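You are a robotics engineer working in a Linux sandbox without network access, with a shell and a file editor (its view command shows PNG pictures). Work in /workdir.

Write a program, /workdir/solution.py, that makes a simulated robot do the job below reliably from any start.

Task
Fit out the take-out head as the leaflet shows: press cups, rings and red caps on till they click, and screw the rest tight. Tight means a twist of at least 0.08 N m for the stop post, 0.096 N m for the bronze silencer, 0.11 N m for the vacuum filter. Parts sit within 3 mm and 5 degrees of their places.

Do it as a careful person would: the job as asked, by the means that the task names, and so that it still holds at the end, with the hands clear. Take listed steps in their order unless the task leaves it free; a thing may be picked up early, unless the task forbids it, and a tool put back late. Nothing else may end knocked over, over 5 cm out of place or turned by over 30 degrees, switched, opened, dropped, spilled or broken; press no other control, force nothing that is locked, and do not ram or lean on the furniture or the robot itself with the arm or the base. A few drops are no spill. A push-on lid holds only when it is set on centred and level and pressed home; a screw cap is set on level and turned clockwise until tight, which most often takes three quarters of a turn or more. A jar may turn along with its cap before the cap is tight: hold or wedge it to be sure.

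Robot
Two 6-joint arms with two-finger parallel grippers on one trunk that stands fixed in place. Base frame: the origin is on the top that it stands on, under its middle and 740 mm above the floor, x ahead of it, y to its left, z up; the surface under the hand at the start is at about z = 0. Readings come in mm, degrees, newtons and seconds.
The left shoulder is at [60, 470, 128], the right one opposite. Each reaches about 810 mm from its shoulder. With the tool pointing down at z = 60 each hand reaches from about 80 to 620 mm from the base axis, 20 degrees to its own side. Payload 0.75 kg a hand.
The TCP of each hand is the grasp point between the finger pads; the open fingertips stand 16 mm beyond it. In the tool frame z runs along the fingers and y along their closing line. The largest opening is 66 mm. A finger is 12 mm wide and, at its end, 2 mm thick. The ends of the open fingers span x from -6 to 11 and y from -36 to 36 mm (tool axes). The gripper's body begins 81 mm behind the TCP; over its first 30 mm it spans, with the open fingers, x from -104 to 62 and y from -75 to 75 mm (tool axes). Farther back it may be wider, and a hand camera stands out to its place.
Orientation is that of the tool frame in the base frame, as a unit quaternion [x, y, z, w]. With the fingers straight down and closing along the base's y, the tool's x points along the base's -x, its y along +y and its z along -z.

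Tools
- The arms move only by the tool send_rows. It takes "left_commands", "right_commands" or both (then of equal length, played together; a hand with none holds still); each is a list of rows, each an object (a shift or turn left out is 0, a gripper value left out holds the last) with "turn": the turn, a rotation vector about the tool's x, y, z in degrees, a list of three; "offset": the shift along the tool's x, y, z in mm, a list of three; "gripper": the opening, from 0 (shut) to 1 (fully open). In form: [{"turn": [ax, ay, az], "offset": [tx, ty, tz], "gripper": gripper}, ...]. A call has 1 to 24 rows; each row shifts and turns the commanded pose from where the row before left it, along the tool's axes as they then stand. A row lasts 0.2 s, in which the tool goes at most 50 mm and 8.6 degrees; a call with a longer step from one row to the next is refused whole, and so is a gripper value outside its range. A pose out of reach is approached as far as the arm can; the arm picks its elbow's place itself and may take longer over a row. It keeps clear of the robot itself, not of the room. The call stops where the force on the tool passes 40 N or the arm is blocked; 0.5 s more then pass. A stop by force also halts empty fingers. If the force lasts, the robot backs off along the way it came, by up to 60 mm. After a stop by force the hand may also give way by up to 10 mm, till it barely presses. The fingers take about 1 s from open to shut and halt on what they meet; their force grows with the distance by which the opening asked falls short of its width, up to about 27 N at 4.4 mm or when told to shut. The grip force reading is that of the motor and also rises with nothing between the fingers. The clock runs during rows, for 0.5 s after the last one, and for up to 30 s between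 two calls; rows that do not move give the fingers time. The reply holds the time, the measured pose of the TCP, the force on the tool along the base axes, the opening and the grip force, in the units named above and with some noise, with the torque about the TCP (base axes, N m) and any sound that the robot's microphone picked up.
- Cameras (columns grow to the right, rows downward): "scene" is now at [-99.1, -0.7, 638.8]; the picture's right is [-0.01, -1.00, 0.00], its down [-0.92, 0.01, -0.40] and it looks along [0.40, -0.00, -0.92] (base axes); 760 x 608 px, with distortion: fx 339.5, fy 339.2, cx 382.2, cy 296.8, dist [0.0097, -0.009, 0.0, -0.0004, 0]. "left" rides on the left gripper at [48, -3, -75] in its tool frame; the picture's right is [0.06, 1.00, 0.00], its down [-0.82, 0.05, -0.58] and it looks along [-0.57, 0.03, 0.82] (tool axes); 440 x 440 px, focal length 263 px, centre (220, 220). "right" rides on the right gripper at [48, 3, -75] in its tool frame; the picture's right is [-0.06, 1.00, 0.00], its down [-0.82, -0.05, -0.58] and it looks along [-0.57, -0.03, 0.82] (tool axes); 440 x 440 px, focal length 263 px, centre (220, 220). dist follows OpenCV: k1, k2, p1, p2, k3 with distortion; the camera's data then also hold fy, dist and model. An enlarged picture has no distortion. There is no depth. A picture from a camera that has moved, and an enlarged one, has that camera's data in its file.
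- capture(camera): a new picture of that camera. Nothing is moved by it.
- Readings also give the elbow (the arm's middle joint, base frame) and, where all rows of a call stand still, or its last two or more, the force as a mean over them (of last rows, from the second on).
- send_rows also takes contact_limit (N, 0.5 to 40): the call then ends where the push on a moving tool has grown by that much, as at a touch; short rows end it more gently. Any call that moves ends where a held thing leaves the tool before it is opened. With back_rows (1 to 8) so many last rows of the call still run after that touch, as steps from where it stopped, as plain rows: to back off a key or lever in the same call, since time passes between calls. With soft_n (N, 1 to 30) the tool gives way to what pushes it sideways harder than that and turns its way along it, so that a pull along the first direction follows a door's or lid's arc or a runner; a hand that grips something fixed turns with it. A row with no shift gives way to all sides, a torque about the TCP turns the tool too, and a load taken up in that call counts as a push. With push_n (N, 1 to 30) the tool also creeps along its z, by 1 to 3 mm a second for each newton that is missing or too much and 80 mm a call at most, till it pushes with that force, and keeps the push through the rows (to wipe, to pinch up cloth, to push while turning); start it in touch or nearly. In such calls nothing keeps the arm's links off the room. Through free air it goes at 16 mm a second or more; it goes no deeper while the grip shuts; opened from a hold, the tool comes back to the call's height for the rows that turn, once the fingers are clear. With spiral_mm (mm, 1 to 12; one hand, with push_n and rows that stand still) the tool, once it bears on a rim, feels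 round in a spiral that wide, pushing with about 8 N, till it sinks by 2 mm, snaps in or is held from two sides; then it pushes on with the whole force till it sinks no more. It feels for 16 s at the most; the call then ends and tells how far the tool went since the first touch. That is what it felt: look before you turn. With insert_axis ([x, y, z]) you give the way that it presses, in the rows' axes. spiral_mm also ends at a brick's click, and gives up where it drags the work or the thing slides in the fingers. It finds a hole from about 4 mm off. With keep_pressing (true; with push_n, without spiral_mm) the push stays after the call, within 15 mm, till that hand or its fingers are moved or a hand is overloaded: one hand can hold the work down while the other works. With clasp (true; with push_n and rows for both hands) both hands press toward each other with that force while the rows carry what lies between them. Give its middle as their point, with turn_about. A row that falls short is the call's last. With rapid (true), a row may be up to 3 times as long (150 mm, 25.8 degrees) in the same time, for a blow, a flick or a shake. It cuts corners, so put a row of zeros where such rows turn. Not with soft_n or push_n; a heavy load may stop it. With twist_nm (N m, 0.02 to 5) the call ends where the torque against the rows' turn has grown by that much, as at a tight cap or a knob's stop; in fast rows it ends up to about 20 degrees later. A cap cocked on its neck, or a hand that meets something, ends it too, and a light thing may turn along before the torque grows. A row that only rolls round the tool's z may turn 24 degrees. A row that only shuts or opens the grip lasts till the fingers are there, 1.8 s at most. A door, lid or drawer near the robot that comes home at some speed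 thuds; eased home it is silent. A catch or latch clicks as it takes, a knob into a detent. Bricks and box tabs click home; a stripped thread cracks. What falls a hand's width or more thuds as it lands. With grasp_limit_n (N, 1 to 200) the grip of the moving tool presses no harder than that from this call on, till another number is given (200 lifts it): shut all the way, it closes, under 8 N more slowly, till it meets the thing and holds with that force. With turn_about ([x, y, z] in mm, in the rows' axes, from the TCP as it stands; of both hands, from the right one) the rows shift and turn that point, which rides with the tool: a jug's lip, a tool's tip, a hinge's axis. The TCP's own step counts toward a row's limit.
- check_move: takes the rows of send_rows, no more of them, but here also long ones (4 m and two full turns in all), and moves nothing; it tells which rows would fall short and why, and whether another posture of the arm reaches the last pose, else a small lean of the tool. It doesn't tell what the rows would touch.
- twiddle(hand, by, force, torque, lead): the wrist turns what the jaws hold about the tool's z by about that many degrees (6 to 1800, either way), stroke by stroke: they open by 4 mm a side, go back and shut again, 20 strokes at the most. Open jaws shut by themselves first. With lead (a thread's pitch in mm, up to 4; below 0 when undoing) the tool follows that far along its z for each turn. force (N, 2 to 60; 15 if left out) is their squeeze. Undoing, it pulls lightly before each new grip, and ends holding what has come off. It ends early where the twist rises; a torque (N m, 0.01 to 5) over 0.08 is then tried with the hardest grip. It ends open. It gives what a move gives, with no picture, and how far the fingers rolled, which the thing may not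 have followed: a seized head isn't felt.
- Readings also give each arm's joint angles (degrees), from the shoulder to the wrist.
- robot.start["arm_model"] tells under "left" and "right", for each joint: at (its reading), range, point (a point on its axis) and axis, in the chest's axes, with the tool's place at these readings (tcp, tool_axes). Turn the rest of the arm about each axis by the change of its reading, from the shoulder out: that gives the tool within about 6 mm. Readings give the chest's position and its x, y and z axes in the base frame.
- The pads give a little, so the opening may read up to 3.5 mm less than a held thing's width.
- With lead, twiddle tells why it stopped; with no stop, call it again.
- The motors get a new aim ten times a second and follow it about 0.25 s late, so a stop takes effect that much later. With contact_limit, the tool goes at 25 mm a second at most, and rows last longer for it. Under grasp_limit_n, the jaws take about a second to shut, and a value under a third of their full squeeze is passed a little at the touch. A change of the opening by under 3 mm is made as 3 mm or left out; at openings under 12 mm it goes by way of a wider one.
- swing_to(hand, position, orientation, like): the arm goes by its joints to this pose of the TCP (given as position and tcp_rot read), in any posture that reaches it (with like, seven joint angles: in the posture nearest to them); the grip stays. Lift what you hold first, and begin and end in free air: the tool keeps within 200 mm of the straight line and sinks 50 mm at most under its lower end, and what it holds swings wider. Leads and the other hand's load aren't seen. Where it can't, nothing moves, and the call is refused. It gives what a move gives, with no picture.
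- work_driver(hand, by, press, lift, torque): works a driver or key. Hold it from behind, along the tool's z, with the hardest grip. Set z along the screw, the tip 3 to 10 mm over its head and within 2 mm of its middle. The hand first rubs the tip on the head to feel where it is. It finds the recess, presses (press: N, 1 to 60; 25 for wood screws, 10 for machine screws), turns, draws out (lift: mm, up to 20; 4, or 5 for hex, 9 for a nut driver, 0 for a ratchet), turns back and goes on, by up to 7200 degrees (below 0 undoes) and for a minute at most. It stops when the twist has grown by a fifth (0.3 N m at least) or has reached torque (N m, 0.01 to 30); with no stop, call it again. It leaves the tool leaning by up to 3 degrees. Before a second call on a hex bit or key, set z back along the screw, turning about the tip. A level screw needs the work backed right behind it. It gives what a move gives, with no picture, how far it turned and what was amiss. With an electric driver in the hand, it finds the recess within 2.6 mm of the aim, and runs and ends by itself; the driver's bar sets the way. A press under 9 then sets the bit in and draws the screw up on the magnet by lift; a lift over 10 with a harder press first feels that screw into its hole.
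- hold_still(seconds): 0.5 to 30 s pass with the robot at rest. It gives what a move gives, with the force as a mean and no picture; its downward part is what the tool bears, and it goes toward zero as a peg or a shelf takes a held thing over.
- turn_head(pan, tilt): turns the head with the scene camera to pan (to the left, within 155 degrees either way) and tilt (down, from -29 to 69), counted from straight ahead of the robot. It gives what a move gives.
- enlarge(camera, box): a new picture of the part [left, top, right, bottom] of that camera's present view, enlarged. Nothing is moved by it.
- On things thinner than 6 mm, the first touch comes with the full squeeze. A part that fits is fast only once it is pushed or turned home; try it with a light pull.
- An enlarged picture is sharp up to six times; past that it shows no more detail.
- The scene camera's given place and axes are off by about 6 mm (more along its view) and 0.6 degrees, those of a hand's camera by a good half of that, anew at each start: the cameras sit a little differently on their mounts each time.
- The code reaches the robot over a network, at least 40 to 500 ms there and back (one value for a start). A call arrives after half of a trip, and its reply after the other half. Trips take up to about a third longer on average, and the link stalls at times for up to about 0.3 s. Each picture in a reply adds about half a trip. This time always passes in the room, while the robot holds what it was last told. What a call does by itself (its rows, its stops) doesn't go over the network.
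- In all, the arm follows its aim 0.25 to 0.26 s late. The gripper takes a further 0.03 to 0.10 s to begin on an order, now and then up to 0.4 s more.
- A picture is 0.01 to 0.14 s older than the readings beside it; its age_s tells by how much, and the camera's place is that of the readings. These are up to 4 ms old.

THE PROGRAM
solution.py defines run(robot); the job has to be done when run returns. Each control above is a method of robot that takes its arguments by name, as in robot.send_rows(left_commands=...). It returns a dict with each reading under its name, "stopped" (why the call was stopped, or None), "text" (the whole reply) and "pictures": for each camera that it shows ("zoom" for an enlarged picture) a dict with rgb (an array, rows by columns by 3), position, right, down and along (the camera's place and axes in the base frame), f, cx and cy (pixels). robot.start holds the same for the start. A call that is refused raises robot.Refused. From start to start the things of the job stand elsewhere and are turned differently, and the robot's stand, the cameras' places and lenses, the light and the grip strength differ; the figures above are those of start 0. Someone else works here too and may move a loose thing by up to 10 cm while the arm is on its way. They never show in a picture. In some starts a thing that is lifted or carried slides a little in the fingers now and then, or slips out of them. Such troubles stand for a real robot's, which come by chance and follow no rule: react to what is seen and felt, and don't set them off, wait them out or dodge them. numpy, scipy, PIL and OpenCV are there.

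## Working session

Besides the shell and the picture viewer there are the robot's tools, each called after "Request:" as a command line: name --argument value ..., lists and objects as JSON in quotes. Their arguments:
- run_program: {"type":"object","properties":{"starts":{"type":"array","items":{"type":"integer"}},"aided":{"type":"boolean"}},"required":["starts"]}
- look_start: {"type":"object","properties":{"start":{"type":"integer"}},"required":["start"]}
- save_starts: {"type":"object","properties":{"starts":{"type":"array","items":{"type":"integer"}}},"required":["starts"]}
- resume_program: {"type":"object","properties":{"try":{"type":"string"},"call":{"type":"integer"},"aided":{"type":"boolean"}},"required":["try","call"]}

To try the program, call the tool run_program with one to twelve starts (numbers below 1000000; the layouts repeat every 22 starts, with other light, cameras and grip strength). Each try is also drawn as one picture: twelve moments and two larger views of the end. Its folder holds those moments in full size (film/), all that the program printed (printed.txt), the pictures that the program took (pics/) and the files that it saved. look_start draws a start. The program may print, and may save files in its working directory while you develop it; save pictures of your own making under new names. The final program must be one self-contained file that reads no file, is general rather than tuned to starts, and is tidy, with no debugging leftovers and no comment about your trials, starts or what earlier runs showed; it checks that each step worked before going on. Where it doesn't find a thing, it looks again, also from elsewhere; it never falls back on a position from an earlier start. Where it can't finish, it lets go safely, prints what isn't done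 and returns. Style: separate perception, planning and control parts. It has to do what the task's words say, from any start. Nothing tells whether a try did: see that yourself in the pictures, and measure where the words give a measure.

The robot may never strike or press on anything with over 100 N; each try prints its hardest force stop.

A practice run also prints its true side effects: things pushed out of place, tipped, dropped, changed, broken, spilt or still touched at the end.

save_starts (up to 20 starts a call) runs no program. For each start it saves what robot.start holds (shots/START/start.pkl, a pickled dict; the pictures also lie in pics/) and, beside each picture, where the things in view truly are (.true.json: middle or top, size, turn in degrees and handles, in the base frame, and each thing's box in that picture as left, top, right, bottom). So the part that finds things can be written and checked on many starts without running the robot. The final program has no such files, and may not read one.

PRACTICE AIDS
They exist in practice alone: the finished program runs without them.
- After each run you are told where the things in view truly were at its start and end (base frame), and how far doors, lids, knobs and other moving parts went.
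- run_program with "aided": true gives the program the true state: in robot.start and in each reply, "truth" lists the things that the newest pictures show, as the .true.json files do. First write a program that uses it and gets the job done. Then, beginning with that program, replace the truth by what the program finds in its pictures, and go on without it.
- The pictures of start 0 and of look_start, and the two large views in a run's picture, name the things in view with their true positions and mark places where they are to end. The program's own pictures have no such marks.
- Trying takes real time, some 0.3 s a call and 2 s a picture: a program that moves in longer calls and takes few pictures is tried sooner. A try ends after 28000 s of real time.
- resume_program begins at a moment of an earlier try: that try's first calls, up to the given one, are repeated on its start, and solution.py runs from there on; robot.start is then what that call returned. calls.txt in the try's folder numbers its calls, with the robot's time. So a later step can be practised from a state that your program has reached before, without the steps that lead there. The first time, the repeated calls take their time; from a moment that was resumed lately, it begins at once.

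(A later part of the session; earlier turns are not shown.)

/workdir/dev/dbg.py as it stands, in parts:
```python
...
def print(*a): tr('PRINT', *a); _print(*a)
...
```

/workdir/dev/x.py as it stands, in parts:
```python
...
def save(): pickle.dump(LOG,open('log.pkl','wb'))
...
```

View /workdir/runs/041_start50614/film.png

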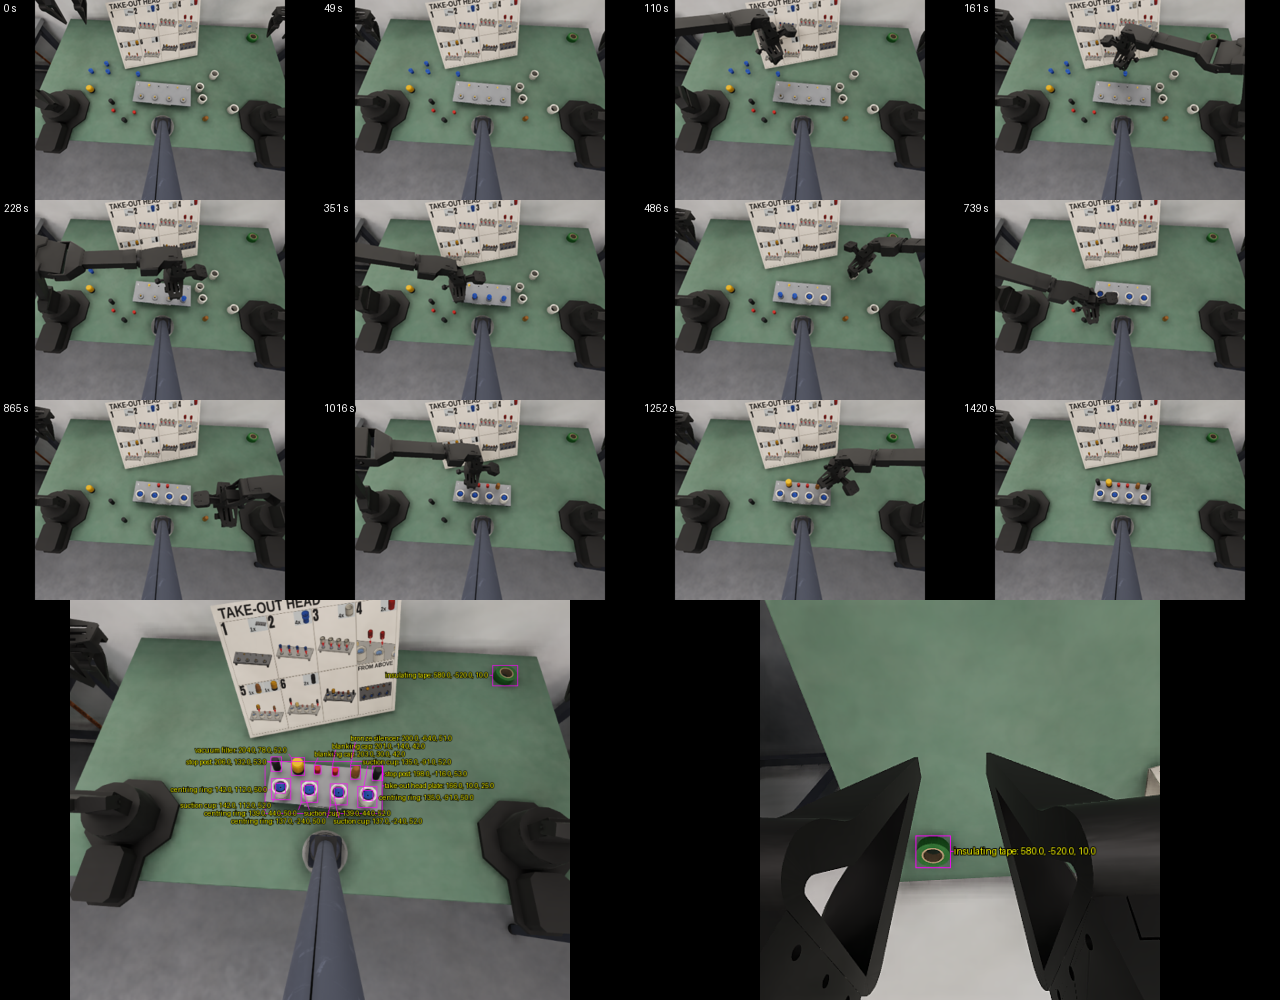

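Request:
run_program --starts '[50601,50603,50605,50607,50609,50611,50613,50615,50617,50619,50621]'

```text
start 50601: the program ran to its end; ended at 1105 s after 734 calls; force stops 0; side effects: none; picture: runs/042_start50601/film.png
truly, at the start (base frame, mm): take-out head plate middle [197.0, -23.0, 25.0], turned -93.0 degrees; suction cup middle [325.0, 345.0, 13.0], turned -105.0 degrees; centring ring middle [118.0, -306.0, 18.0], turned -89.0 degrees; suction cup middle [167.0, 322.0, 13.0], turned -97.0 degrees; centring ring middle [174.0, -323.0, 18.0], turned -94.0 degrees; suction cup middle [146.0, 223.0, 13.0], turned -99.0 degrees; centring ring middle [246.0, -222.0, 18.0], turned -65.0 degrees; suction cup middle [226.0, 176.0, 13.0], turned -72.0 degrees; centring ring middle [257.0, -339.0, 18.0], turned -67.0 degrees; blanking cap middle [219.0, 260.0, 10.0], turned -122.0 degrees; stop post middle [86.0, 252.0, 21.0], turned -81.0 degrees; blanking cap middle [102.0, 213.0, 10.0], turned -69.0 degrees; stop post middle [39.0, 131.0, 21.0], turned -66.0 degrees; bronze silencer middle [101.0, -171.0, 19.0], turned -89.0 degrees; vacuum filter middle [308.0, 180.0, 20.0], turned -68.0 degrees; insulating tape middle [580.0, -570.0, 10.0], turned -90.0 degrees
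truly, at the end (base frame, mm): take-out head plate middle [202.0, -23.0, 25.0], turned -92.0 degrees; suction cup middle [178.0, 80.0, 52.0], turned -153.0 degrees; centring ring middle [173.0, -56.0, 50.0], turned -37.0 degrees; suction cup middle [175.0, 12.0, 52.0], turned -119.0 degrees; centring ring middle [175.0, 12.0, 50.0], turned -67.0 degrees; suction cup middle [173.0, -56.0, 52.0], turned -153.0 degrees; centring ring middle [170.0, -124.0, 50.0], turned -44.0 degrees; suction cup middle [170.0, -124.0, 52.0], turned 46.0 degrees; centring ring middle [178.0, 80.0, 50.0], turned -124.0 degrees; blanking cap middle [239.0, -3.0, 42.0], turned -125.0 degrees; stop post middle [243.0, 99.0, 53.0], turned 89.0 degrees; blanking cap middle [237.0, -47.0, 42.0], turned 79.0 degrees; stop post middle [233.0, -148.0, 53.0], turned -167.0 degrees; bronze silencer middle [235.0, -96.0, 51.0], turned 64.0 degrees; vacuum filter middle [241.0, 45.0, 52.0], turned 70.0 degrees; leaflet middle [446.0, -180.0, 133.0], turned -85.0 degrees
The bronze silencer took a twist of 0.17 N m; 0.096 are needed.
The vacuum filter took a twist of 0.21 N m; 0.11 are needed.
The stop post took a twist of 0.16 N m; 0.08 are needed.
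The stop post took a twist of 0.13 N m; 0.08 are needed.
The take-out head is fitted out.

start 50603: the program ran to its end; ended at 1244 s after 751 calls; force stops 0; side effects: none; picture: runs/042_start50603/film.png
truly, at the start (base frame, mm): take-out head plate middle [180.0, -80.0, 25.0], turned -66.0 degrees; suction cup middle [233.0, 369.0, 13.0], turned -61.0 degrees; centring ring middle [152.0, -288.0, 18.0], turned -87.0 degrees; suction cup middle [316.0, 278.0, 13.0], turned -110.0 degrees; centring ring middle [67.0, -341.0, 18.0], turned -92.0 degrees; suction cup middle [265.0, 267.0, 13.0], turned -120.0 degrees; centring ring middle [220.0, -276.0, 18.0], turned -64.0 degrees; suction cup middle [246.0, 161.0, 13.0], turned -119.0 degrees; centring ring middle [282.0, -377.0, 18.0], turned -123.0 degrees; blanking cap middle [322.0, 190.0, 10.0], turned -72.0 degrees; stop post middle [146.0, 213.0, 21.0], turned -63.0 degrees; blanking cap middle [117.0, 161.0, 10.0], turned -91.0 degrees; stop post middle [1.0, 120.0, 21.0], turned -107.0 degrees; bronze silencer middle [71.0, -268.0, 19.0], turned -98.0 degrees; vacuum filter middle [45.0, 164.0, 20.0], turned -87.0 degrees; insulating tape middle [580.0, -570.0, 10.0], turned -90.0 degrees
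truly, at the end (base frame, mm): take-out head plate middle [185.0, -78.0, 25.0], turned -66.0 degrees; suction cup middle [119.0, 4.0, 52.0], turned -116.0 degrees; centring ring middle [173.0, -121.0, 50.0], turned -76.0 degrees; suction cup middle [146.0, -59.0, 52.0], turned -158.0 degrees; centring ring middle [146.0, -59.0, 50.0], turned -96.0 degrees; suction cup middle [173.0, -121.0, 52.0], turned 172.0 degrees; centring ring middle [201.0, -183.0, 50.0], turned -48.0 degrees; suction cup middle [201.0, -183.0, 52.0], turned -174.0 degrees; centring ring middle [119.0, 4.0, 50.0], turned -31.0 degrees; blanking cap middle [209.0, -44.0, 42.0], turned -70.0 degrees; stop post middle [168.0, 50.0, 53.0], turned 87.0 degrees; blanking cap middle [227.0, -84.0, 42.0], turned -111.0 degrees; stop post middle [268.0, -178.0, 53.0], turned 27.0 degrees; bronze silencer middle [247.0, -130.0, 51.0], turned 30.0 degrees; vacuum filter middle [190.0, 0.0, 52.0], turned 80.0 degrees; insulating tape middle [580.0, -570.0, 10.0], turned -90.0 degrees
Setback: the suction cup is not where it was
The bronze silencer took a twist of 0.20 N m; 0.096 are needed.
The vacuum filter took a twist of 0.26 N m; 0.11 are needed.
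The stop post took a twist of 0.20 N m; 0.08 are needed.
The stop post took a twist of 0.19 N m; 0.08 are needed.
The take-out head is fitted out.

start 50605: the program ran to its end; ended at 1194 s after 712 calls; force stops 0; side effects: none; picture: runs/042_start50605/film.png
truly, at the start (base frame, mm): take-out head plate middle [191.0, -12.0, 25.0], turned -115.0 degrees; suction cup middle [334.0, 361.0, 13.0], turned -120.0 degrees; centring ring middle [115.0, -256.0, 18.0], turned -106.0 degrees; suction cup middle [205.0, 334.0, 13.0], turned -70.0 degrees; centring ring middle [183.0, -259.0, 18.0], turned -93.0 degrees; suction cup middle [252.0, 278.0, 13.0], turned -76.0 degrees; centring ring middle [302.0, -226.0, 18.0], turned -82.0 degrees; suction cup middle [263.0, 185.0, 13.0], turned -108.0 degrees; centring ring middle [149.0, -363.0, 18.0], turned -87.0 degrees; blanking cap middle [138.0, 182.0, 10.0], turned -96.0 degrees; stop post middle [11.0, 231.0, 21.0], turned -99.0 degrees; blanking cap middle [141.0, 218.0, 10.0], turned -123.0 degrees; stop post middle [79.0, 198.0, 21.0], turned -72.0 degrees; bronze silencer middle [48.0, -142.0, 19.0], turned -109.0 degrees; vacuum filter middle [59.0, 248.0, 20.0], turned -75.0 degrees; leaflet middle [436.0, 90.0, 133.0], turned -95.0 degrees
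truly, at the end (base frame, mm): take-out head plate middle [196.0, -14.0, 25.0], turned -116.0 degrees; suction cup middle [215.0, 90.0, 52.0], turned 163.0 degrees; centring ring middle [127.0, -93.0, 50.0], turned -70.0 degrees; suction cup middle [186.0, 29.0, 52.0], turned -105.0 degrees; centring ring middle [156.0, -32.0, 50.0], turned -75.0 degrees; suction cup middle [156.0, -32.0, 52.0], turned -113.0 degrees; centring ring middle [186.0, 29.0, 50.0], turned -35.0 degrees; suction cup middle [127.0, -93.0, 52.0], turned 124.0 degrees; centring ring middle [215.0, 90.0, 50.0], turned -24.0 degrees; blanking cap middle [219.0, -49.0, 42.0], turned -97.0 degrees; stop post middle [282.0, 83.0, 53.0], turned -37.0 degrees; blanking cap middle [238.0, -9.0, 42.0], turned -121.0 degrees; stop post middle [175.0, -141.0, 53.0], turned 53.0 degrees; bronze silencer middle [197.0, -94.0, 51.0], turned 33.0 degrees; vacuum filter middle [259.0, 34.0, 52.0], turned 127.0 degrees; insulating tape middle [580.0, -520.0, 10.0], turned -90.0 degrees
Setback: the suction cup is not between the fingers
The bronze silencer took a twist of 0.22 N m; 0.096 are needed.
The vacuum filter took a twist of 0.25 N m; 0.11 are needed.
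The stop post took a twist of 0.13 N m; 0.08 are needed.
The stop post took a twist of 0.16 N m; 0.08 are needed.
The take-out head is fitted out.

start 50607: the program ran to its end; ended at 1188 s after 809 calls; force stops 0; side effects: none; picture: runs/042_start50607/film.png
truly, at the start (base frame, mm): take-out head plate middle [179.0, 25.0, 25.0], turned -107.0 degrees; suction cup middle [254.0, 431.0, 13.0], turned -72.0 degrees; centring ring middle [169.0, -178.0, 18.0], turned -91.0 degrees; suction cup middle [357.0, 302.0, 13.0], turned -118.0 degrees; centring ring middle [115.0, -292.0, 18.0], turned -117.0 degrees; suction cup middle [389.0, 223.0, 13.0], turned -56.0 degrees; centring ring middle [241.0, -183.0, 18.0], turned -96.0 degrees; suction cup middle [267.0, 258.0, 13.0], turned -87.0 degrees; centring ring middle [249.0, -301.0, 18.0], turned -103.0 degrees; blanking cap middle [278.0, 216.0, 10.0], turned -119.0 degrees; stop post middle [205.0, 226.0, 21.0], turned -117.0 degrees; blanking cap middle [54.0, 176.0, 10.0], turned -93.0 degrees; stop post middle [88.0, 263.0, 21.0], turned -119.0 degrees; bronze silencer middle [74.0, -199.0, 19.0], turned -56.0 degrees; vacuum filter middle [59.0, 325.0, 20.0], turned -68.0 degrees; leaflet middle [449.0, -55.0, 133.0], turned -106.0 degrees
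truly, at the end (base frame, mm): take-out head plate middle [182.0, 24.0, 25.0], turned -107.0 degrees; suction cup middle [185.0, 130.0, 52.0], turned -129.0 degrees; centring ring middle [126.0, -65.0, 50.0], turned -34.0 degrees; suction cup middle [166.0, 65.0, 52.0], turned -165.0 degrees; centring ring middle [166.0, 65.0, 50.0], turned 163.0 degrees; suction cup middle [146.0, 0.0, 52.0], turned -131.0 degrees; centring ring middle [146.0, 0.0, 50.0], turned -75.0 degrees; suction cup middle [126.0, -65.0, 52.0], turned -125.0 degrees; centring ring middle [185.0, 130.0, 50.0], turned -160.0 degrees; blanking cap middle [210.0, -7.0, 42.0], turned -160.0 degrees; stop post middle [180.0, -105.0, 53.0], turned 39.0 degrees; blanking cap middle [223.0, 35.0, 42.0], turned -73.0 degrees; stop post middle [253.0, 132.0, 53.0], turned 59.0 degrees; bronze silencer middle [196.0, -55.0, 51.0], turned -38.0 degrees; vacuum filter middle [237.0, 81.0, 52.0], turned -61.0 degrees; insulating tape middle [580.0, -470.0, 10.0], turned -90.0 degrees
The bronze silencer took a twist of 0.23 N m; 0.096 are needed.
Setback: there is no sure grasp of the vacuum filter
The vacuum filter took a twist of 0.28 N m; 0.11 are needed.
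The stop post took a twist of 0.15 N m; 0.08 are needed.
The stop post took a twist of 0.14 N m; 0.08 are needed.
The take-out head is fitted out.

start 50609: the program ran to its end; ended at 1454 s after 790 calls; force stops 0; side effects: none; picture: runs/042_start50609/film.png
truly, at the start (base frame, mm): take-out head plate middle [148.0, -97.0, 25.0], turned -80.0 degrees; suction cup middle [186.0, 351.0, 13.0], turned -104.0 degrees; centring ring middle [179.0, -302.0, 18.0], turned -85.0 degrees; suction cup middle [324.0, 252.0, 13.0], turned -56.0 degrees; centring ring middle [144.0, -365.0, 18.0], turned -104.0 degrees; suction cup middle [250.0, 231.0, 13.0], turned -78.0 degrees; centring ring middle [253.0, -293.0, 18.0], turned -85.0 degrees; suction cup middle [234.0, 108.0, 13.0], turned -80.0 degrees; centring ring middle [280.0, -366.0, 18.0], turned -85.0 degrees; blanking cap middle [234.0, 194.0, 10.0], turned -75.0 degrees; stop post middle [154.0, 100.0, 21.0], turned -82.0 degrees; blanking cap middle [69.0, 77.0, 10.0], turned -56.0 degrees; stop post middle [132.0, 184.0, 21.0], turned -82.0 degrees; bronze silencer middle [-7.0, -267.0, 19.0], turned -110.0 degrees; vacuum filter middle [151.0, 290.0, 20.0], turned -113.0 degrees; insulating tape middle [580.0, -570.0, 10.0], turned -90.0 degrees
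truly, at the end (base frame, mm): take-out head plate middle [150.0, -97.0, 25.0], turned -79.0 degrees; suction cup middle [104.0, -2.0, 52.0], turned -144.0 degrees; centring ring middle [142.0, -202.0, 50.0], turned -64.0 degrees; suction cup middle [116.0, -68.0, 52.0], turned -84.0 degrees; centring ring middle [129.0, -135.0, 50.0], turned -76.0 degrees; suction cup middle [129.0, -135.0, 52.0], turned -48.0 degrees; centring ring middle [104.0, -2.0, 50.0], turned -43.0 degrees; suction cup middle [142.0, -202.0, 52.0], turned -72.0 degrees; centring ring middle [116.0, -68.0, 50.0], turned -56.0 degrees; blanking cap middle [182.0, -68.0, 42.0], turned -76.0 degrees; stop post middle [209.0, -212.0, 53.0], turned 70.0 degrees; blanking cap middle [190.0, -112.0, 42.0], turned -61.0 degrees; stop post middle [163.0, 32.0, 53.0], turned 67.0 degrees; bronze silencer middle [199.0, -161.0, 51.0], turned -1.0 degrees; vacuum filter middle [173.0, -21.0, 52.0], turned 23.0 degrees; insulating tape middle [580.0, -570.0, 10.0], turned -90.0 degrees
The bronze silencer took a twist of 0.20 N m; 0.096 are needed.
The vacuum filter took a twist of 0.20 N m; 0.11 are needed.
The stop post took a twist of 0.14 N m; 0.08 are needed.
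The stop post took a twist of 0.13 N m; 0.08 are needed.
The take-out head is fitted out.

start 50611: the program ran to its end; ended at 1178 s after 786 calls; force stops 0; side effects: none; picture: runs/042_start50611/film.png
truly, at the start (base frame, mm): take-out head plate middle [185.0, -31.0, 25.0], turned -92.0 degrees; suction cup middle [310.0, 414.0, 13.0], turned -94.0 degrees; centring ring middle [112.0, -265.0, 18.0], turned -59.0 degrees; suction cup middle [182.0, 339.0, 13.0], turned -115.0 degrees; centring ring middle [124.0, -338.0, 18.0], turned -59.0 degrees; suction cup middle [331.0, 169.0, 13.0], turned -65.0 degrees; centring ring middle [194.0, -227.0, 18.0], turned -59.0 degrees; suction cup middle [207.0, 163.0, 13.0], turned -97.0 degrees; centring ring middle [210.0, -337.0, 18.0], turned -86.0 degrees; blanking cap middle [140.0, 183.0, 10.0], turned -90.0 degrees; stop post middle [2.0, 243.0, 21.0], turned -81.0 degrees; blanking cap middle [150.0, 136.0, 10.0], turned -114.0 degrees; stop post middle [115.0, 255.0, 21.0], turned -64.0 degrees; bronze silencer middle [-10.0, -159.0, 19.0], turned -104.0 degrees; vacuum filter middle [127.0, 340.0, 20.0], turned -76.0 degrees; insulating tape middle [580.0, -520.0, 10.0], turned -90.0 degrees
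truly, at the end (base frame, mm): take-out head plate middle [189.0, -31.0, 25.0], turned -91.0 degrees; suction cup middle [163.0, 72.0, 52.0], turned -166.0 degrees; centring ring middle [160.0, -64.0, 50.0], turned -58.0 degrees; suction cup middle [162.0, 4.0, 52.0], turned -157.0 degrees; centring ring middle [162.0, 4.0, 50.0], turned -45.0 degrees; suction cup middle [160.0, -64.0, 52.0], turned 35.0 degrees; centring ring middle [158.0, -132.0, 50.0], turned -45.0 degrees; suction cup middle [158.0, -132.0, 52.0], turned 0.0 degrees; centring ring middle [163.0, 72.0, 50.0], turned -105.0 degrees; blanking cap middle [225.0, -9.0, 42.0], turned -100.0 degrees; stop post middle [228.0, 93.0, 53.0], turned 108.0 degrees; blanking cap middle [224.0, -53.0, 42.0], turned -9.0 degrees; stop post middle [222.0, -155.0, 53.0], turned 103.0 degrees; bronze silencer middle [223.0, -103.0, 51.0], turned 26.0 degrees; vacuum filter middle [227.0, 39.0, 52.0], turned 99.0 degrees; insulating tape middle [580.0, -520.0, 10.0], turned -90.0 degrees
Setback: the suction cup is not where it was
The bronze silencer took a twist of 0.17 N m; 0.096 are needed.
The vacuum filter took a twist of 0.19 N m; 0.11 are needed.
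The stop post took a twist of 0.19 N m; 0.08 are needed.
The stop post took a twist of 0.13 N m; 0.08 are needed.
The take-out head is fitted out.

start 50613: the program ran to its end; ended at 1315 s after 809 calls; force stops 0; side effects: none; picture: runs/042_start50613/film.png
truly, at the start (base frame, mm): take-out head plate middle [165.0, -40.0, 25.0], turned -96.0 degrees; suction cup middle [199.0, 381.0, 13.0], turned -100.0 degrees; centring ring middle [143.0, -242.0, 18.0], turned -118.0 degrees; suction cup middle [390.0, 266.0, 13.0], turned -65.0 degrees; centring ring middle [175.0, -306.0, 18.0], turned -99.0 degrees; suction cup middle [269.0, 209.0, 13.0], turned -62.0 degrees; centring ring middle [256.0, -243.0, 18.0], turned -92.0 degrees; suction cup middle [265.0, 81.0, 13.0], turned -91.0 degrees; centring ring middle [302.0, -310.0, 18.0], turned -72.0 degrees; blanking cap middle [226.0, 147.0, 10.0], turned -83.0 degrees; stop post middle [161.0, 271.0, 21.0], turned -68.0 degrees; blanking cap middle [181.0, 144.0, 10.0], turned -89.0 degrees; stop post middle [120.0, 212.0, 21.0], turned -75.0 degrees; bronze silencer middle [-31.0, -213.0, 19.0], turned -68.0 degrees; vacuum filter middle [113.0, 302.0, 20.0], turned -51.0 degrees; leaflet middle [461.0, -2.0, 133.0], turned -109.0 degrees
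truly, at the end (base frame, mm): take-out head plate middle [170.0, -40.0, 25.0], turned -97.0 degrees; suction cup middle [154.0, 64.0, 52.0], turned -145.0 degrees; centring ring middle [130.0, -138.0, 50.0], turned -110.0 degrees; suction cup middle [146.0, -3.0, 52.0], turned -143.0 degrees; centring ring middle [154.0, 64.0, 50.0], turned -91.0 degrees; suction cup middle [138.0, -71.0, 52.0], turned 42.0 degrees; centring ring middle [138.0, -71.0, 50.0], turned -77.0 degrees; suction cup middle [130.0, -138.0, 52.0], turned -23.0 degrees; centring ring middle [146.0, -3.0, 50.0], turned -25.0 degrees; blanking cap middle [208.0, -23.0, 42.0], turned -79.0 degrees; stop post middle [220.0, 78.0, 53.0], turned 75.0 degrees; blanking cap middle [203.0, -67.0, 42.0], turned -38.0 degrees; stop post middle [190.0, -168.0, 53.0], turned 77.0 degrees; bronze silencer middle [197.0, -116.0, 51.0], turned 44.0 degrees; vacuum filter middle [214.0, 25.0, 52.0], turned 98.0 degrees; insulating tape middle [580.0, -570.0, 10.0], turned -90.0 degrees
Setback: the centring ring is not between the fingers
The bronze silencer took a twist of 0.17 N m; 0.096 are needed.
The vacuum filter took a twist of 0.27 N m; 0.11 are needed.
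The stop post took a twist of 0.16 N m; 0.08 are needed.
The stop post took a twist of 0.17 N m; 0.08 are needed.
The take-out head is fitted out.

start 50615: the program ran to its end; ended at 1116 s after 714 calls; force stops 0; side effects: none; picture: runs/042_start50615/film.png
truly, at the start (base frame, mm): take-out head plate middle [152.0, 2.0, 25.0], turned -100.0 degrees; suction cup middle [354.0, 443.0, 13.0], turned -111.0 degrees; centring ring middle [107.0, -192.0, 18.0], turned -99.0 degrees; suction cup middle [126.0, 289.0, 13.0], turned -84.0 degrees; centring ring middle [132.0, -285.0, 18.0], turned -92.0 degrees; suction cup middle [302.0, 261.0, 13.0], turned -94.0 degrees; centring ring middle [246.0, -192.0, 18.0], turned -70.0 degrees; suction cup middle [239.0, 203.0, 13.0], turned -58.0 degrees; centring ring middle [243.0, -258.0, 18.0], turned -63.0 degrees; blanking cap middle [167.0, 348.0, 10.0], turned -72.0 degrees; stop post middle [127.0, 205.0, 21.0], turned -125.0 degrees; blanking cap middle [210.0, 308.0, 10.0], turned -106.0 degrees; stop post middle [53.0, 244.0, 21.0], turned -115.0 degrees; bronze silencer middle [-18.0, -159.0, 19.0], turned -55.0 degrees; vacuum filter middle [66.0, 306.0, 20.0], turned -54.0 degrees; insulating tape middle [580.0, -470.0, 10.0], turned -90.0 degrees
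truly, at the end (base frame, mm): take-out head plate middle [156.0, 0.0, 25.0], turned -100.0 degrees; suction cup middle [147.0, 106.0, 52.0], turned 177.0 degrees; centring ring middle [110.0, -95.0, 50.0], turned -97.0 degrees; suction cup middle [122.0, -28.0, 52.0], turned -116.0 degrees; centring ring middle [147.0, 106.0, 50.0], turned -150.0 degrees; suction cup middle [134.0, 39.0, 52.0], turned -91.0 degrees; centring ring middle [122.0, -28.0, 50.0], turned -45.0 degrees; suction cup middle [110.0, -95.0, 52.0], turned -50.0 degrees; centring ring middle [134.0, 39.0, 50.0], turned -29.0 degrees; blanking cap middle [195.0, 15.0, 42.0], turned -98.0 degrees; stop post middle [168.0, -128.0, 53.0], turned 42.0 degrees; blanking cap middle [187.0, -28.0, 42.0], turned -136.0 degrees; stop post middle [213.0, 116.0, 53.0], turned 62.0 degrees; bronze silencer middle [178.0, -77.0, 51.0], turned 78.0 degrees; vacuum filter middle [204.0, 63.0, 52.0], turned 117.0 degrees; insulating tape middle [580.0, -470.0, 10.0], turned -90.0 degrees
The bronze silencer took a twist of 0.15 N m; 0.096 are needed.
The vacuum filter took a twist of 0.20 N m; 0.11 are needed.
The stop post took a twist of 0.17 N m; 0.08 are needed.
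The stop post took a twist of 0.15 N m; 0.08 are needed.
The take-out head is fitted out.

start 50617: the program ran to its end; ended at 1217 s after 779 calls; force stops 0; side effects: none; picture: runs/042_start50617/film.png
truly, at the start (base frame, mm): take-out head plate middle [152.0, 3.0, 25.0], turned -74.0 degrees; suction cup middle [279.0, 392.0, 13.0], turned -77.0 degrees; centring ring middle [79.0, -215.0, 18.0], turned -60.0 degrees; suction cup middle [304.0, 260.0, 13.0], turned -74.0 degrees; centring ring middle [52.0, -320.0, 18.0], turned -92.0 degrees; suction cup middle [133.0, 331.0, 13.0], turned -69.0 degrees; centring ring middle [228.0, -195.0, 18.0], turned -85.0 degrees; suction cup middle [131.0, 214.0, 13.0], turned -75.0 degrees; centring ring middle [200.0, -320.0, 18.0], turned -99.0 degrees; blanking cap middle [71.0, 284.0, 10.0], turned -96.0 degrees; stop post middle [-11.0, 175.0, 21.0], turned -71.0 degrees; blanking cap middle [278.0, 163.0, 10.0], turned -65.0 degrees; stop post middle [33.0, 116.0, 21.0], turned -81.0 degrees; bronze silencer middle [117.0, -275.0, 19.0], turned -71.0 degrees; vacuum filter middle [177.0, 382.0, 20.0], turned -107.0 degrees; insulating tape middle [580.0, -520.0, 10.0], turned -90.0 degrees
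truly, at the end (base frame, mm): take-out head plate middle [160.0, 2.0, 25.0], turned -74.0 degrees; suction cup middle [104.0, 92.0, 52.0], turned -139.0 degrees; centring ring middle [143.0, -38.0, 50.0], turned -64.0 degrees; suction cup middle [143.0, -38.0, 52.0], turned -115.0 degrees; centring ring middle [123.0, 27.0, 50.0], turned -101.0 degrees; suction cup middle [123.0, 27.0, 52.0], turned -91.0 degrees; centring ring middle [162.0, -104.0, 50.0], turned -63.0 degrees; suction cup middle [162.0, -104.0, 52.0], turned -53.0 degrees; centring ring middle [104.0, 92.0, 50.0], turned -95.0 degrees; blanking cap middle [188.0, 33.0, 42.0], turned -86.0 degrees; stop post middle [159.0, 131.0, 53.0], turned 100.0 degrees; blanking cap middle [201.0, -9.0, 42.0], turned -86.0 degrees; stop post middle [229.0, -107.0, 53.0], turned 160.0 degrees; bronze silencer middle [215.0, -57.0, 51.0], turned 77.0 degrees; vacuum filter middle [175.0, 79.0, 52.0], turned -144.0 degrees; insulating tape middle [580.0, -520.0, 10.0], turned -90.0 degrees
Setback: the suction cup is not where it was
The bronze silencer took a twist of 0.16 N m; 0.096 are needed.
The vacuum filter took a twist of 0.19 N m; 0.11 are needed.
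The stop post took a twist of 0.15 N m; 0.08 are needed.
The stop post took a twist of 0.18 N m; 0.08 are needed.
The take-out head is fitted out.

start 50619: the program ran to its end; ended at 1487 s after 748 calls; force stops 0; side effects: none; picture: runs/042_start50619/film.png
truly, at the start (base frame, mm): take-out head plate middle [185.0, 59.0, 25.0], turned -117.0 degrees; suction cup middle [153.0, 376.0, 13.0], turned -98.0 degrees; centring ring middle [154.0, -182.0, 18.0], turned -102.0 degrees; suction cup middle [283.0, 382.0, 13.0], turned -98.0 degrees; centring ring middle [156.0, -307.0, 18.0], turned -95.0 degrees; suction cup middle [273.0, 333.0, 13.0], turned -85.0 degrees; centring ring middle [268.0, -170.0, 18.0], turned -106.0 degrees; suction cup middle [277.0, 244.0, 13.0], turned -124.0 degrees; centring ring middle [238.0, -254.0, 18.0], turned -113.0 degrees; blanking cap middle [133.0, 277.0, 10.0], turned -56.0 degrees; stop post middle [98.0, 315.0, 21.0], turned -104.0 degrees; blanking cap middle [83.0, 251.0, 10.0], turned -90.0 degrees; stop post middle [9.0, 185.0, 21.0], turned -90.0 degrees; bronze silencer middle [68.0, -185.0, 19.0], turned -114.0 degrees; vacuum filter middle [51.0, 322.0, 20.0], turned -116.0 degrees; insulating tape middle [580.0, -470.0, 10.0], turned -90.0 degrees
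truly, at the end (base frame, mm): take-out head plate middle [188.0, 59.0, 25.0], turned -117.0 degrees; suction cup middle [178.0, 102.0, 52.0], turned -127.0 degrees; centring ring middle [116.0, -19.0, 50.0], turned -90.0 degrees; suction cup middle [210.0, 162.0, 52.0], turned 38.0 degrees; centring ring middle [210.0, 162.0, 50.0], turned -61.0 degrees; suction cup middle [147.0, 41.0, 52.0], turned -101.0 degrees; centring ring middle [147.0, 41.0, 50.0], turned -82.0 degrees; suction cup middle [116.0, -19.0, 52.0], turned -163.0 degrees; centring ring middle [178.0, 102.0, 50.0], turned -59.0 degrees; blanking cap middle [230.0, 62.0, 42.0], turned -56.0 degrees; stop post middle [277.0, 152.0, 53.0], turned 67.0 degrees; blanking cap middle [210.0, 23.0, 42.0], turned -65.0 degrees; stop post middle [163.0, -68.0, 53.0], turned 108.0 degrees; bronze silencer middle [187.0, -22.0, 51.0], turned 24.0 degrees; vacuum filter middle [252.0, 104.0, 52.0], turned -142.0 degrees; insulating tape middle [580.0, -470.0, 10.0], turned -90.0 degrees
Setback: the suction cup is not between the fingers
The bronze silencer took a twist of 0.20 N m; 0.096 are needed.
The vacuum filter took a twist of 0.22 N m; 0.11 are needed.
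The stop post took a twist of 0.17 N m; 0.08 are needed.
The stop post took a twist of 0.20 N m; 0.08 are needed.
The take-out head is fitted out.

start 50621: the program ran to its end; ended at 1292 s after 772 calls; force stops 0; side effects: none; picture: runs/042_start50621/film.png
truly, at the start (base frame, mm): take-out head plate middle [175.0, -51.0, 25.0], turned -93.0 degrees; suction cup middle [334.0, 335.0, 13.0], turned -122.0 degrees; centring ring middle [159.0, -264.0, 18.0], turned -99.0 degrees; suction cup middle [216.0, 308.0, 13.0], turned -87.0 degrees; centring ring middle [166.0, -351.0, 18.0], turned -99.0 degrees; suction cup middle [183.0, 121.0, 13.0], turned -105.0 degrees; centring ring middle [341.0, -271.0, 18.0], turned -75.0 degrees; suction cup middle [150.0, 185.0, 13.0], turned -91.0 degrees; centring ring middle [284.0, -392.0, 18.0], turned -60.0 degrees; blanking cap middle [262.0, 204.0, 10.0], turned -77.0 degrees; stop post middle [145.0, 267.0, 21.0], turned -84.0 degrees; blanking cap middle [98.0, 160.0, 10.0], turned -58.0 degrees; stop post middle [105.0, 197.0, 21.0], turned -90.0 degrees; bronze silencer middle [80.0, -270.0, 19.0], turned -128.0 degrees; vacuum filter middle [47.0, 228.0, 20.0], turned -73.0 degrees; leaflet middle [457.0, 44.0, 133.0], turned -105.0 degrees
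truly, at the end (base frame, mm): take-out head plate middle [176.0, -52.0, 25.0], turned -93.0 degrees; suction cup middle [154.0, 51.0, 52.0], turned -176.0 degrees; centring ring middle [143.0, -152.0, 50.0], turned -88.0 degrees; suction cup middle [150.0, -17.0, 52.0], turned -119.0 degrees; centring ring middle [147.0, -85.0, 50.0], turned -71.0 degrees; suction cup middle [143.0, -152.0, 52.0], turned -103.0 degrees; centring ring middle [150.0, -17.0, 50.0], turned -17.0 degrees; suction cup middle [147.0, -85.0, 52.0], turned -129.0 degrees; centring ring middle [154.0, 51.0, 50.0], turned 3.0 degrees; blanking cap middle [214.0, -32.0, 42.0], turned -112.0 degrees; stop post middle [219.0, 70.0, 53.0], turned 65.0 degrees; blanking cap middle [211.0, -76.0, 42.0], turned -36.0 degrees; stop post middle [206.0, -178.0, 53.0], turned 45.0 degrees; bronze silencer middle [208.0, -126.0, 51.0], turned 3.0 degrees; vacuum filter middle [216.0, 16.0, 52.0], turned 99.0 degrees; insulating tape middle [580.0, -570.0, 10.0], turned -90.0 degrees
The bronze silencer took a twist of 0.24 N m; 0.096 are needed.
The vacuum filter took a twist of 0.34 N m; 0.11 are needed.
The stop post took a twist of 0.18 N m; 0.08 are needed.
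The stop post took a twist of 0.14 N m; 0.08 are needed.
The take-out head is fitted out.
```

```bash
cd /workdir && md5sum solution.py clean_final.py && wc -l solution.py && python3 -m py_compile solution.py && echo compiled && grep -nE "open\(|pickle|truth|imwrite|np\.load|np\.save|\.json" solution.py; ls -d runs/04[12]_* | wc -l; for d in runs/04[12]_*; do echo "== $d"; cat $d/printed.txt 2>/dev/null | cut -c1-160; done | head -150
```

```text
8bfd7e8ce743e4ced30409c280342dc4  solution.py
8bfd7e8ce743e4ced30409c280342dc4  clean_final.py
1948 solution.py
compiled
22
== runs/041_start50600
Setback: the suction cup is not between the fingers
The bronze silencer took a twist of 0.19 N m; 0.096 are needed.
The vacuum filter took a twist of 0.22 N m; 0.11 are needed.
The stop post took a twist of 0.22 N m; 0.08 are needed.
The stop post took a twist of 0.15 N m; 0.08 are needed.
The take-out head is fitted out.
== runs/041_start50602
The bronze silencer took a twist of 0.18 N m; 0.096 are needed.
The vacuum filter took a twist of 0.20 N m; 0.11 are needed.
The stop post took a twist of 0.12 N m; 0.08 are needed.
The stop post took a twist of 0.15 N m; 0.08 are needed.
The take-out head is fitted out.
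== runs/041_start50604
Setback: the centring ring is not where it was
The bronze silencer took a twist of 0.21 N m; 0.096 are needed.
The vacuum filter took a twist of 0.32 N m; 0.11 are needed.
The stop post took a twist of 0.15 N m; 0.08 are needed.
The stop post took a twist of 0.14 N m; 0.08 are needed.
The take-out head is fitted out.
== runs/041_start50606
The bronze silencer took a twist of 0.18 N m; 0.096 are needed.
The vacuum filter took a twist of 0.23 N m; 0.11 are needed.
The stop post took a twist of 0.15 N m; 0.08 are needed.
The stop post took a twist of 0.14 N m; 0.08 are needed.
The take-out head is fitted out.
== runs/041_start50608
Setback: right arm: out of reach
The bronze silencer took a twist of 0.18 N m; 0.096 are needed.
The vacuum filter took a twist of 0.20 N m; 0.11 are needed.
The stop post took a twist of 0.17 N m; 0.08 are needed.
The stop post took a twist of 0.13 N m; 0.08 are needed.
The take-out head is fitted out.
== runs/041_start50610
The bronze silencer took a twist of 0.21 N m; 0.096 are needed.
The vacuum filter took a twist of 0.18 N m; 0.11 are needed.
The stop post took a twist of 0.15 N m; 0.08 are needed.
The stop post took a twist of 0.15 N m; 0.08 are needed.
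The take-out head is fitted out.
== runs/041_start50612
Setback: the suction cup is not between the fingers
The bronze silencer took a twist of 0.22 N m; 0.096 are needed.
The vacuum filter took a twist of 0.17 N m; 0.11 are needed.
The stop post took a twist of 0.19 N m; 0.08 are needed.
The stop post took a twist of 0.21 N m; 0.08 are needed.
The take-out head is fitted out.
== runs/041_start50614
The bronze silencer took a twist of 0.18 N m; 0.096 are needed.
The vacuum filter took a twist of 0.17 N m; 0.11 are needed.
The stop post took a twist of 0.18 N m; 0.08 are needed.
The stop post took a twist of 0.16 N m; 0.08 are needed.
The take-out head is fitted out.
== runs/041_start50616
The bronze silencer took a twist of 0.24 N m; 0.096 are needed.
The vacuum filter took a twist of 0.17 N m; 0.11 are needed.
The stop post took a twist of 0.18 N m; 0.08 are needed.
The stop post took a twist of 0.15 N m; 0.08 are needed.
The take-out head is fitted out.
== runs/041_start50618
The bronze silencer took a twist of 0.18 N m; 0.096 are needed.
The vacuum filter took a twist of 0.17 N m; 0.11 are needed.
The stop post took a twist of 0.18 N m; 0.08 are needed.
The stop post took a twist of 0.14 N m; 0.08 are needed.
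The take-out head is fitted out.
== runs/041_start50620
The bronze silencer took a twist of 0.23 N m; 0.096 are needed.
The vacuum filter took a twist of 0.19 N m; 0.11 are needed.
The stop post took a twist of 0.14 N m; 0.08 are needed.
The stop post took a twist of 0.16 N m; 0.08 are needed.
The take-out head is fitted out.
== runs/042_start50601
The bronze silencer took a twist of 0.17 N m; 0.096 are needed.
The vacuum filter took a twist of 0.21 N m; 0.11 are needed.
The stop post took a twist of 0.16 N m; 0.08 are needed.
The stop post took a twist of 0.13 N m; 0.08 are needed.
The take-out head is fitted out.
== runs/042_start50603
Setback: the suction cup is not where it was
The bronze silencer took a twist of 0.20 N m; 0.096 are needed.
The vacuum filter took a twist of 0.26 N m; 0.11 are needed.
The stop post took a twist of 0.20 N m; 0.08 are needed.
The stop post took a twist of 0.19 N m; 0.08 are needed.
The take-out head is fitted out.
== runs/042_start50605
Setback: the suction cup is not between the fingers
The bronze silencer took a twist of 0.22 N m; 0.096 are needed.
The vacuum filter took a twist of 0.25 N m; 0.11 are needed.
The stop post took a twist of 0.13 N m; 0.08 are needed.
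The stop post took a twist of 0.16 N m; 0.08 are needed.
The take-out head is fitted out.
== runs/042_start50607
The bronze silencer took a twist of 0.23 N m; 0.096 are needed.
Setback: there is no sure grasp of the vacuum filter
The vacuum filter took a twist of 0.28 N m; 0.11 are needed.
The stop post took a twist of 0.15 N m; 0.08 are needed.
The stop post took a twist of 0.14 N m; 0.08 are needed.
The take-out head is fitted out.
== runs/042_start50609
The bronze silencer took a twist of 0.20 N m; 0.096 are needed.
The vacuum filter took a twist of 0.20 N m; 0.11 are needed.
The stop post took a twist of 0.14 N m; 0.08 are needed.
The stop post took a twist of 0.13 N m; 0.08 are needed.
The take-out head is fitted out.
== runs/042_start50611
Setback: the suction cup is not where it was
The bronze silencer took a twist of 0.17 N m; 0.096 are needed.
The vacuum filter took a twist of 0.19 N m; 0.11 are needed.
The stop post took a twist of 0.19 N m; 0.08 are needed.
The stop post took a twist of 0.13 N m; 0.08 are needed.
The take-out head is fitted out.
== runs/042_start50613
Setback: the centring ring is not between the fingers
The bronze silencer took a twist of 0.17 N m; 0.096 are needed.
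The vacuum filter took a twist of 0.27 N m; 0.11 are needed.
The stop post took a twist of 0.16 N m; 0.08 are needed.
The stop post took a twist of 0.17 N m; 0.08 are needed.
The take-out head is fitted out.
== runs/042_start50615
The bronze silencer took a twist of 0.15 N m; 0.096 are needed.
The vacuum filter took a twist of 0.20 N m; 0.11 are needed.
The stop post took a twist of 0.17 N m; 0.08 are needed.
The stop post took a twist of 0.15 N m; 0.08 are needed.
The take-out head is fitted out.
== runs/042_start50617
Setback: the suction cup is not where it was
The bronze silencer took a twist of 0.16 N m; 0.096 are needed.
The vacuum filter took a twist of 0.19 N m; 0.11 are needed.
The stop post took a twist of 0.15 N m; 0.08 are needed.
The stop post took a twist of 0.18 N m; 0.08 are needed.
The take-out head is fitted out.
== runs/042_start50619
Setback: the suction cup is not between the fingers
The bronze silencer took a twist of 0.20 N m; 0.096 are needed.
The vacuum filter took a twist of 0.22 N m; 0.11 are needed.
The stop post took a twist of 0.17 N m; 0.08 are needed.
The stop post took a twist of 0.20 N m; 0.08 are needed.
The take-out head is fitted out.
== runs/042_start50621
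The bronze silencer took a twist of 0.24 N m; 0.096 are needed.
The vacuum filter took a twist of 0.34 N m; 0.11 are needed.
The stop post took a twist of 0.18 N m; 0.08 are needed.
The stop post took a twist of 0.14 N m; 0.08 are needed.
The take-out head is fitted out.
```

```bash
cd /workdir && d=runs/041_start50614; ls $d; ls $d/film; ls $d/pics | grep -c png; ls $d/pics | grep scene | grep png | tr '\n' ' '; echo; head -5 $d/calls.txt; wc -l $d/calls.txt; grep -il thud runs/04[12]_*/*.txt; for f in $d/*.txt $d/*.json; do [ -f $f ] && echo $f $(wc -c <$f); done
```

```text
calls.txt
film
film.png
pics
printed.txt
solution.py
00_0s.png
01_49s.png
02_110s.png
03_161s.png
04_228s.png
05_351s.png
06_486s.png
07_739s.png
08_865s.png
09_1016s.png
10_1252s.png
11_1420s.png
144
000_scene.png 
1 2.5 s send_rows
2 4.5 s send_rows
3 4.7 s enlarge
4 5.1 s enlarge
5 5.5 s enlarge
860 runs/041_start50614/calls.txt
runs/041_start50614/calls.txt 18754
runs/041_start50614/printed.txt 272
```

```bash
cd /workdir && python3 - <<'E'
from PIL import Image, ImageDraw
import glob
fs=sorted(glob.glob('runs/041_start50614/film/*.png'))
ims=[Image.open(f).convert('RGB') for f in fs]
print(ims[0].size)
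w,h=ims[0].size
for name,sel in (('a',range(0,6)),('b',range(6,12))):
    s=min(1.0,660/w)
    W,H=int(w*s),int(h*s)
    o=Image.new('RGB',(W*3,H*2))
    for k,i in enumerate(sel):
        im=ims[i].resize((W,H)); ImageDraw.Draw(im).text((5,5),fs[i].split('/')[-1],fill=(255,0,0))
        o.paste(im,((k%3)*W,(k//3)*H))
    o.save(f'/tmp/film50614_{name}.png')
E
```

```text
(640, 400)
```

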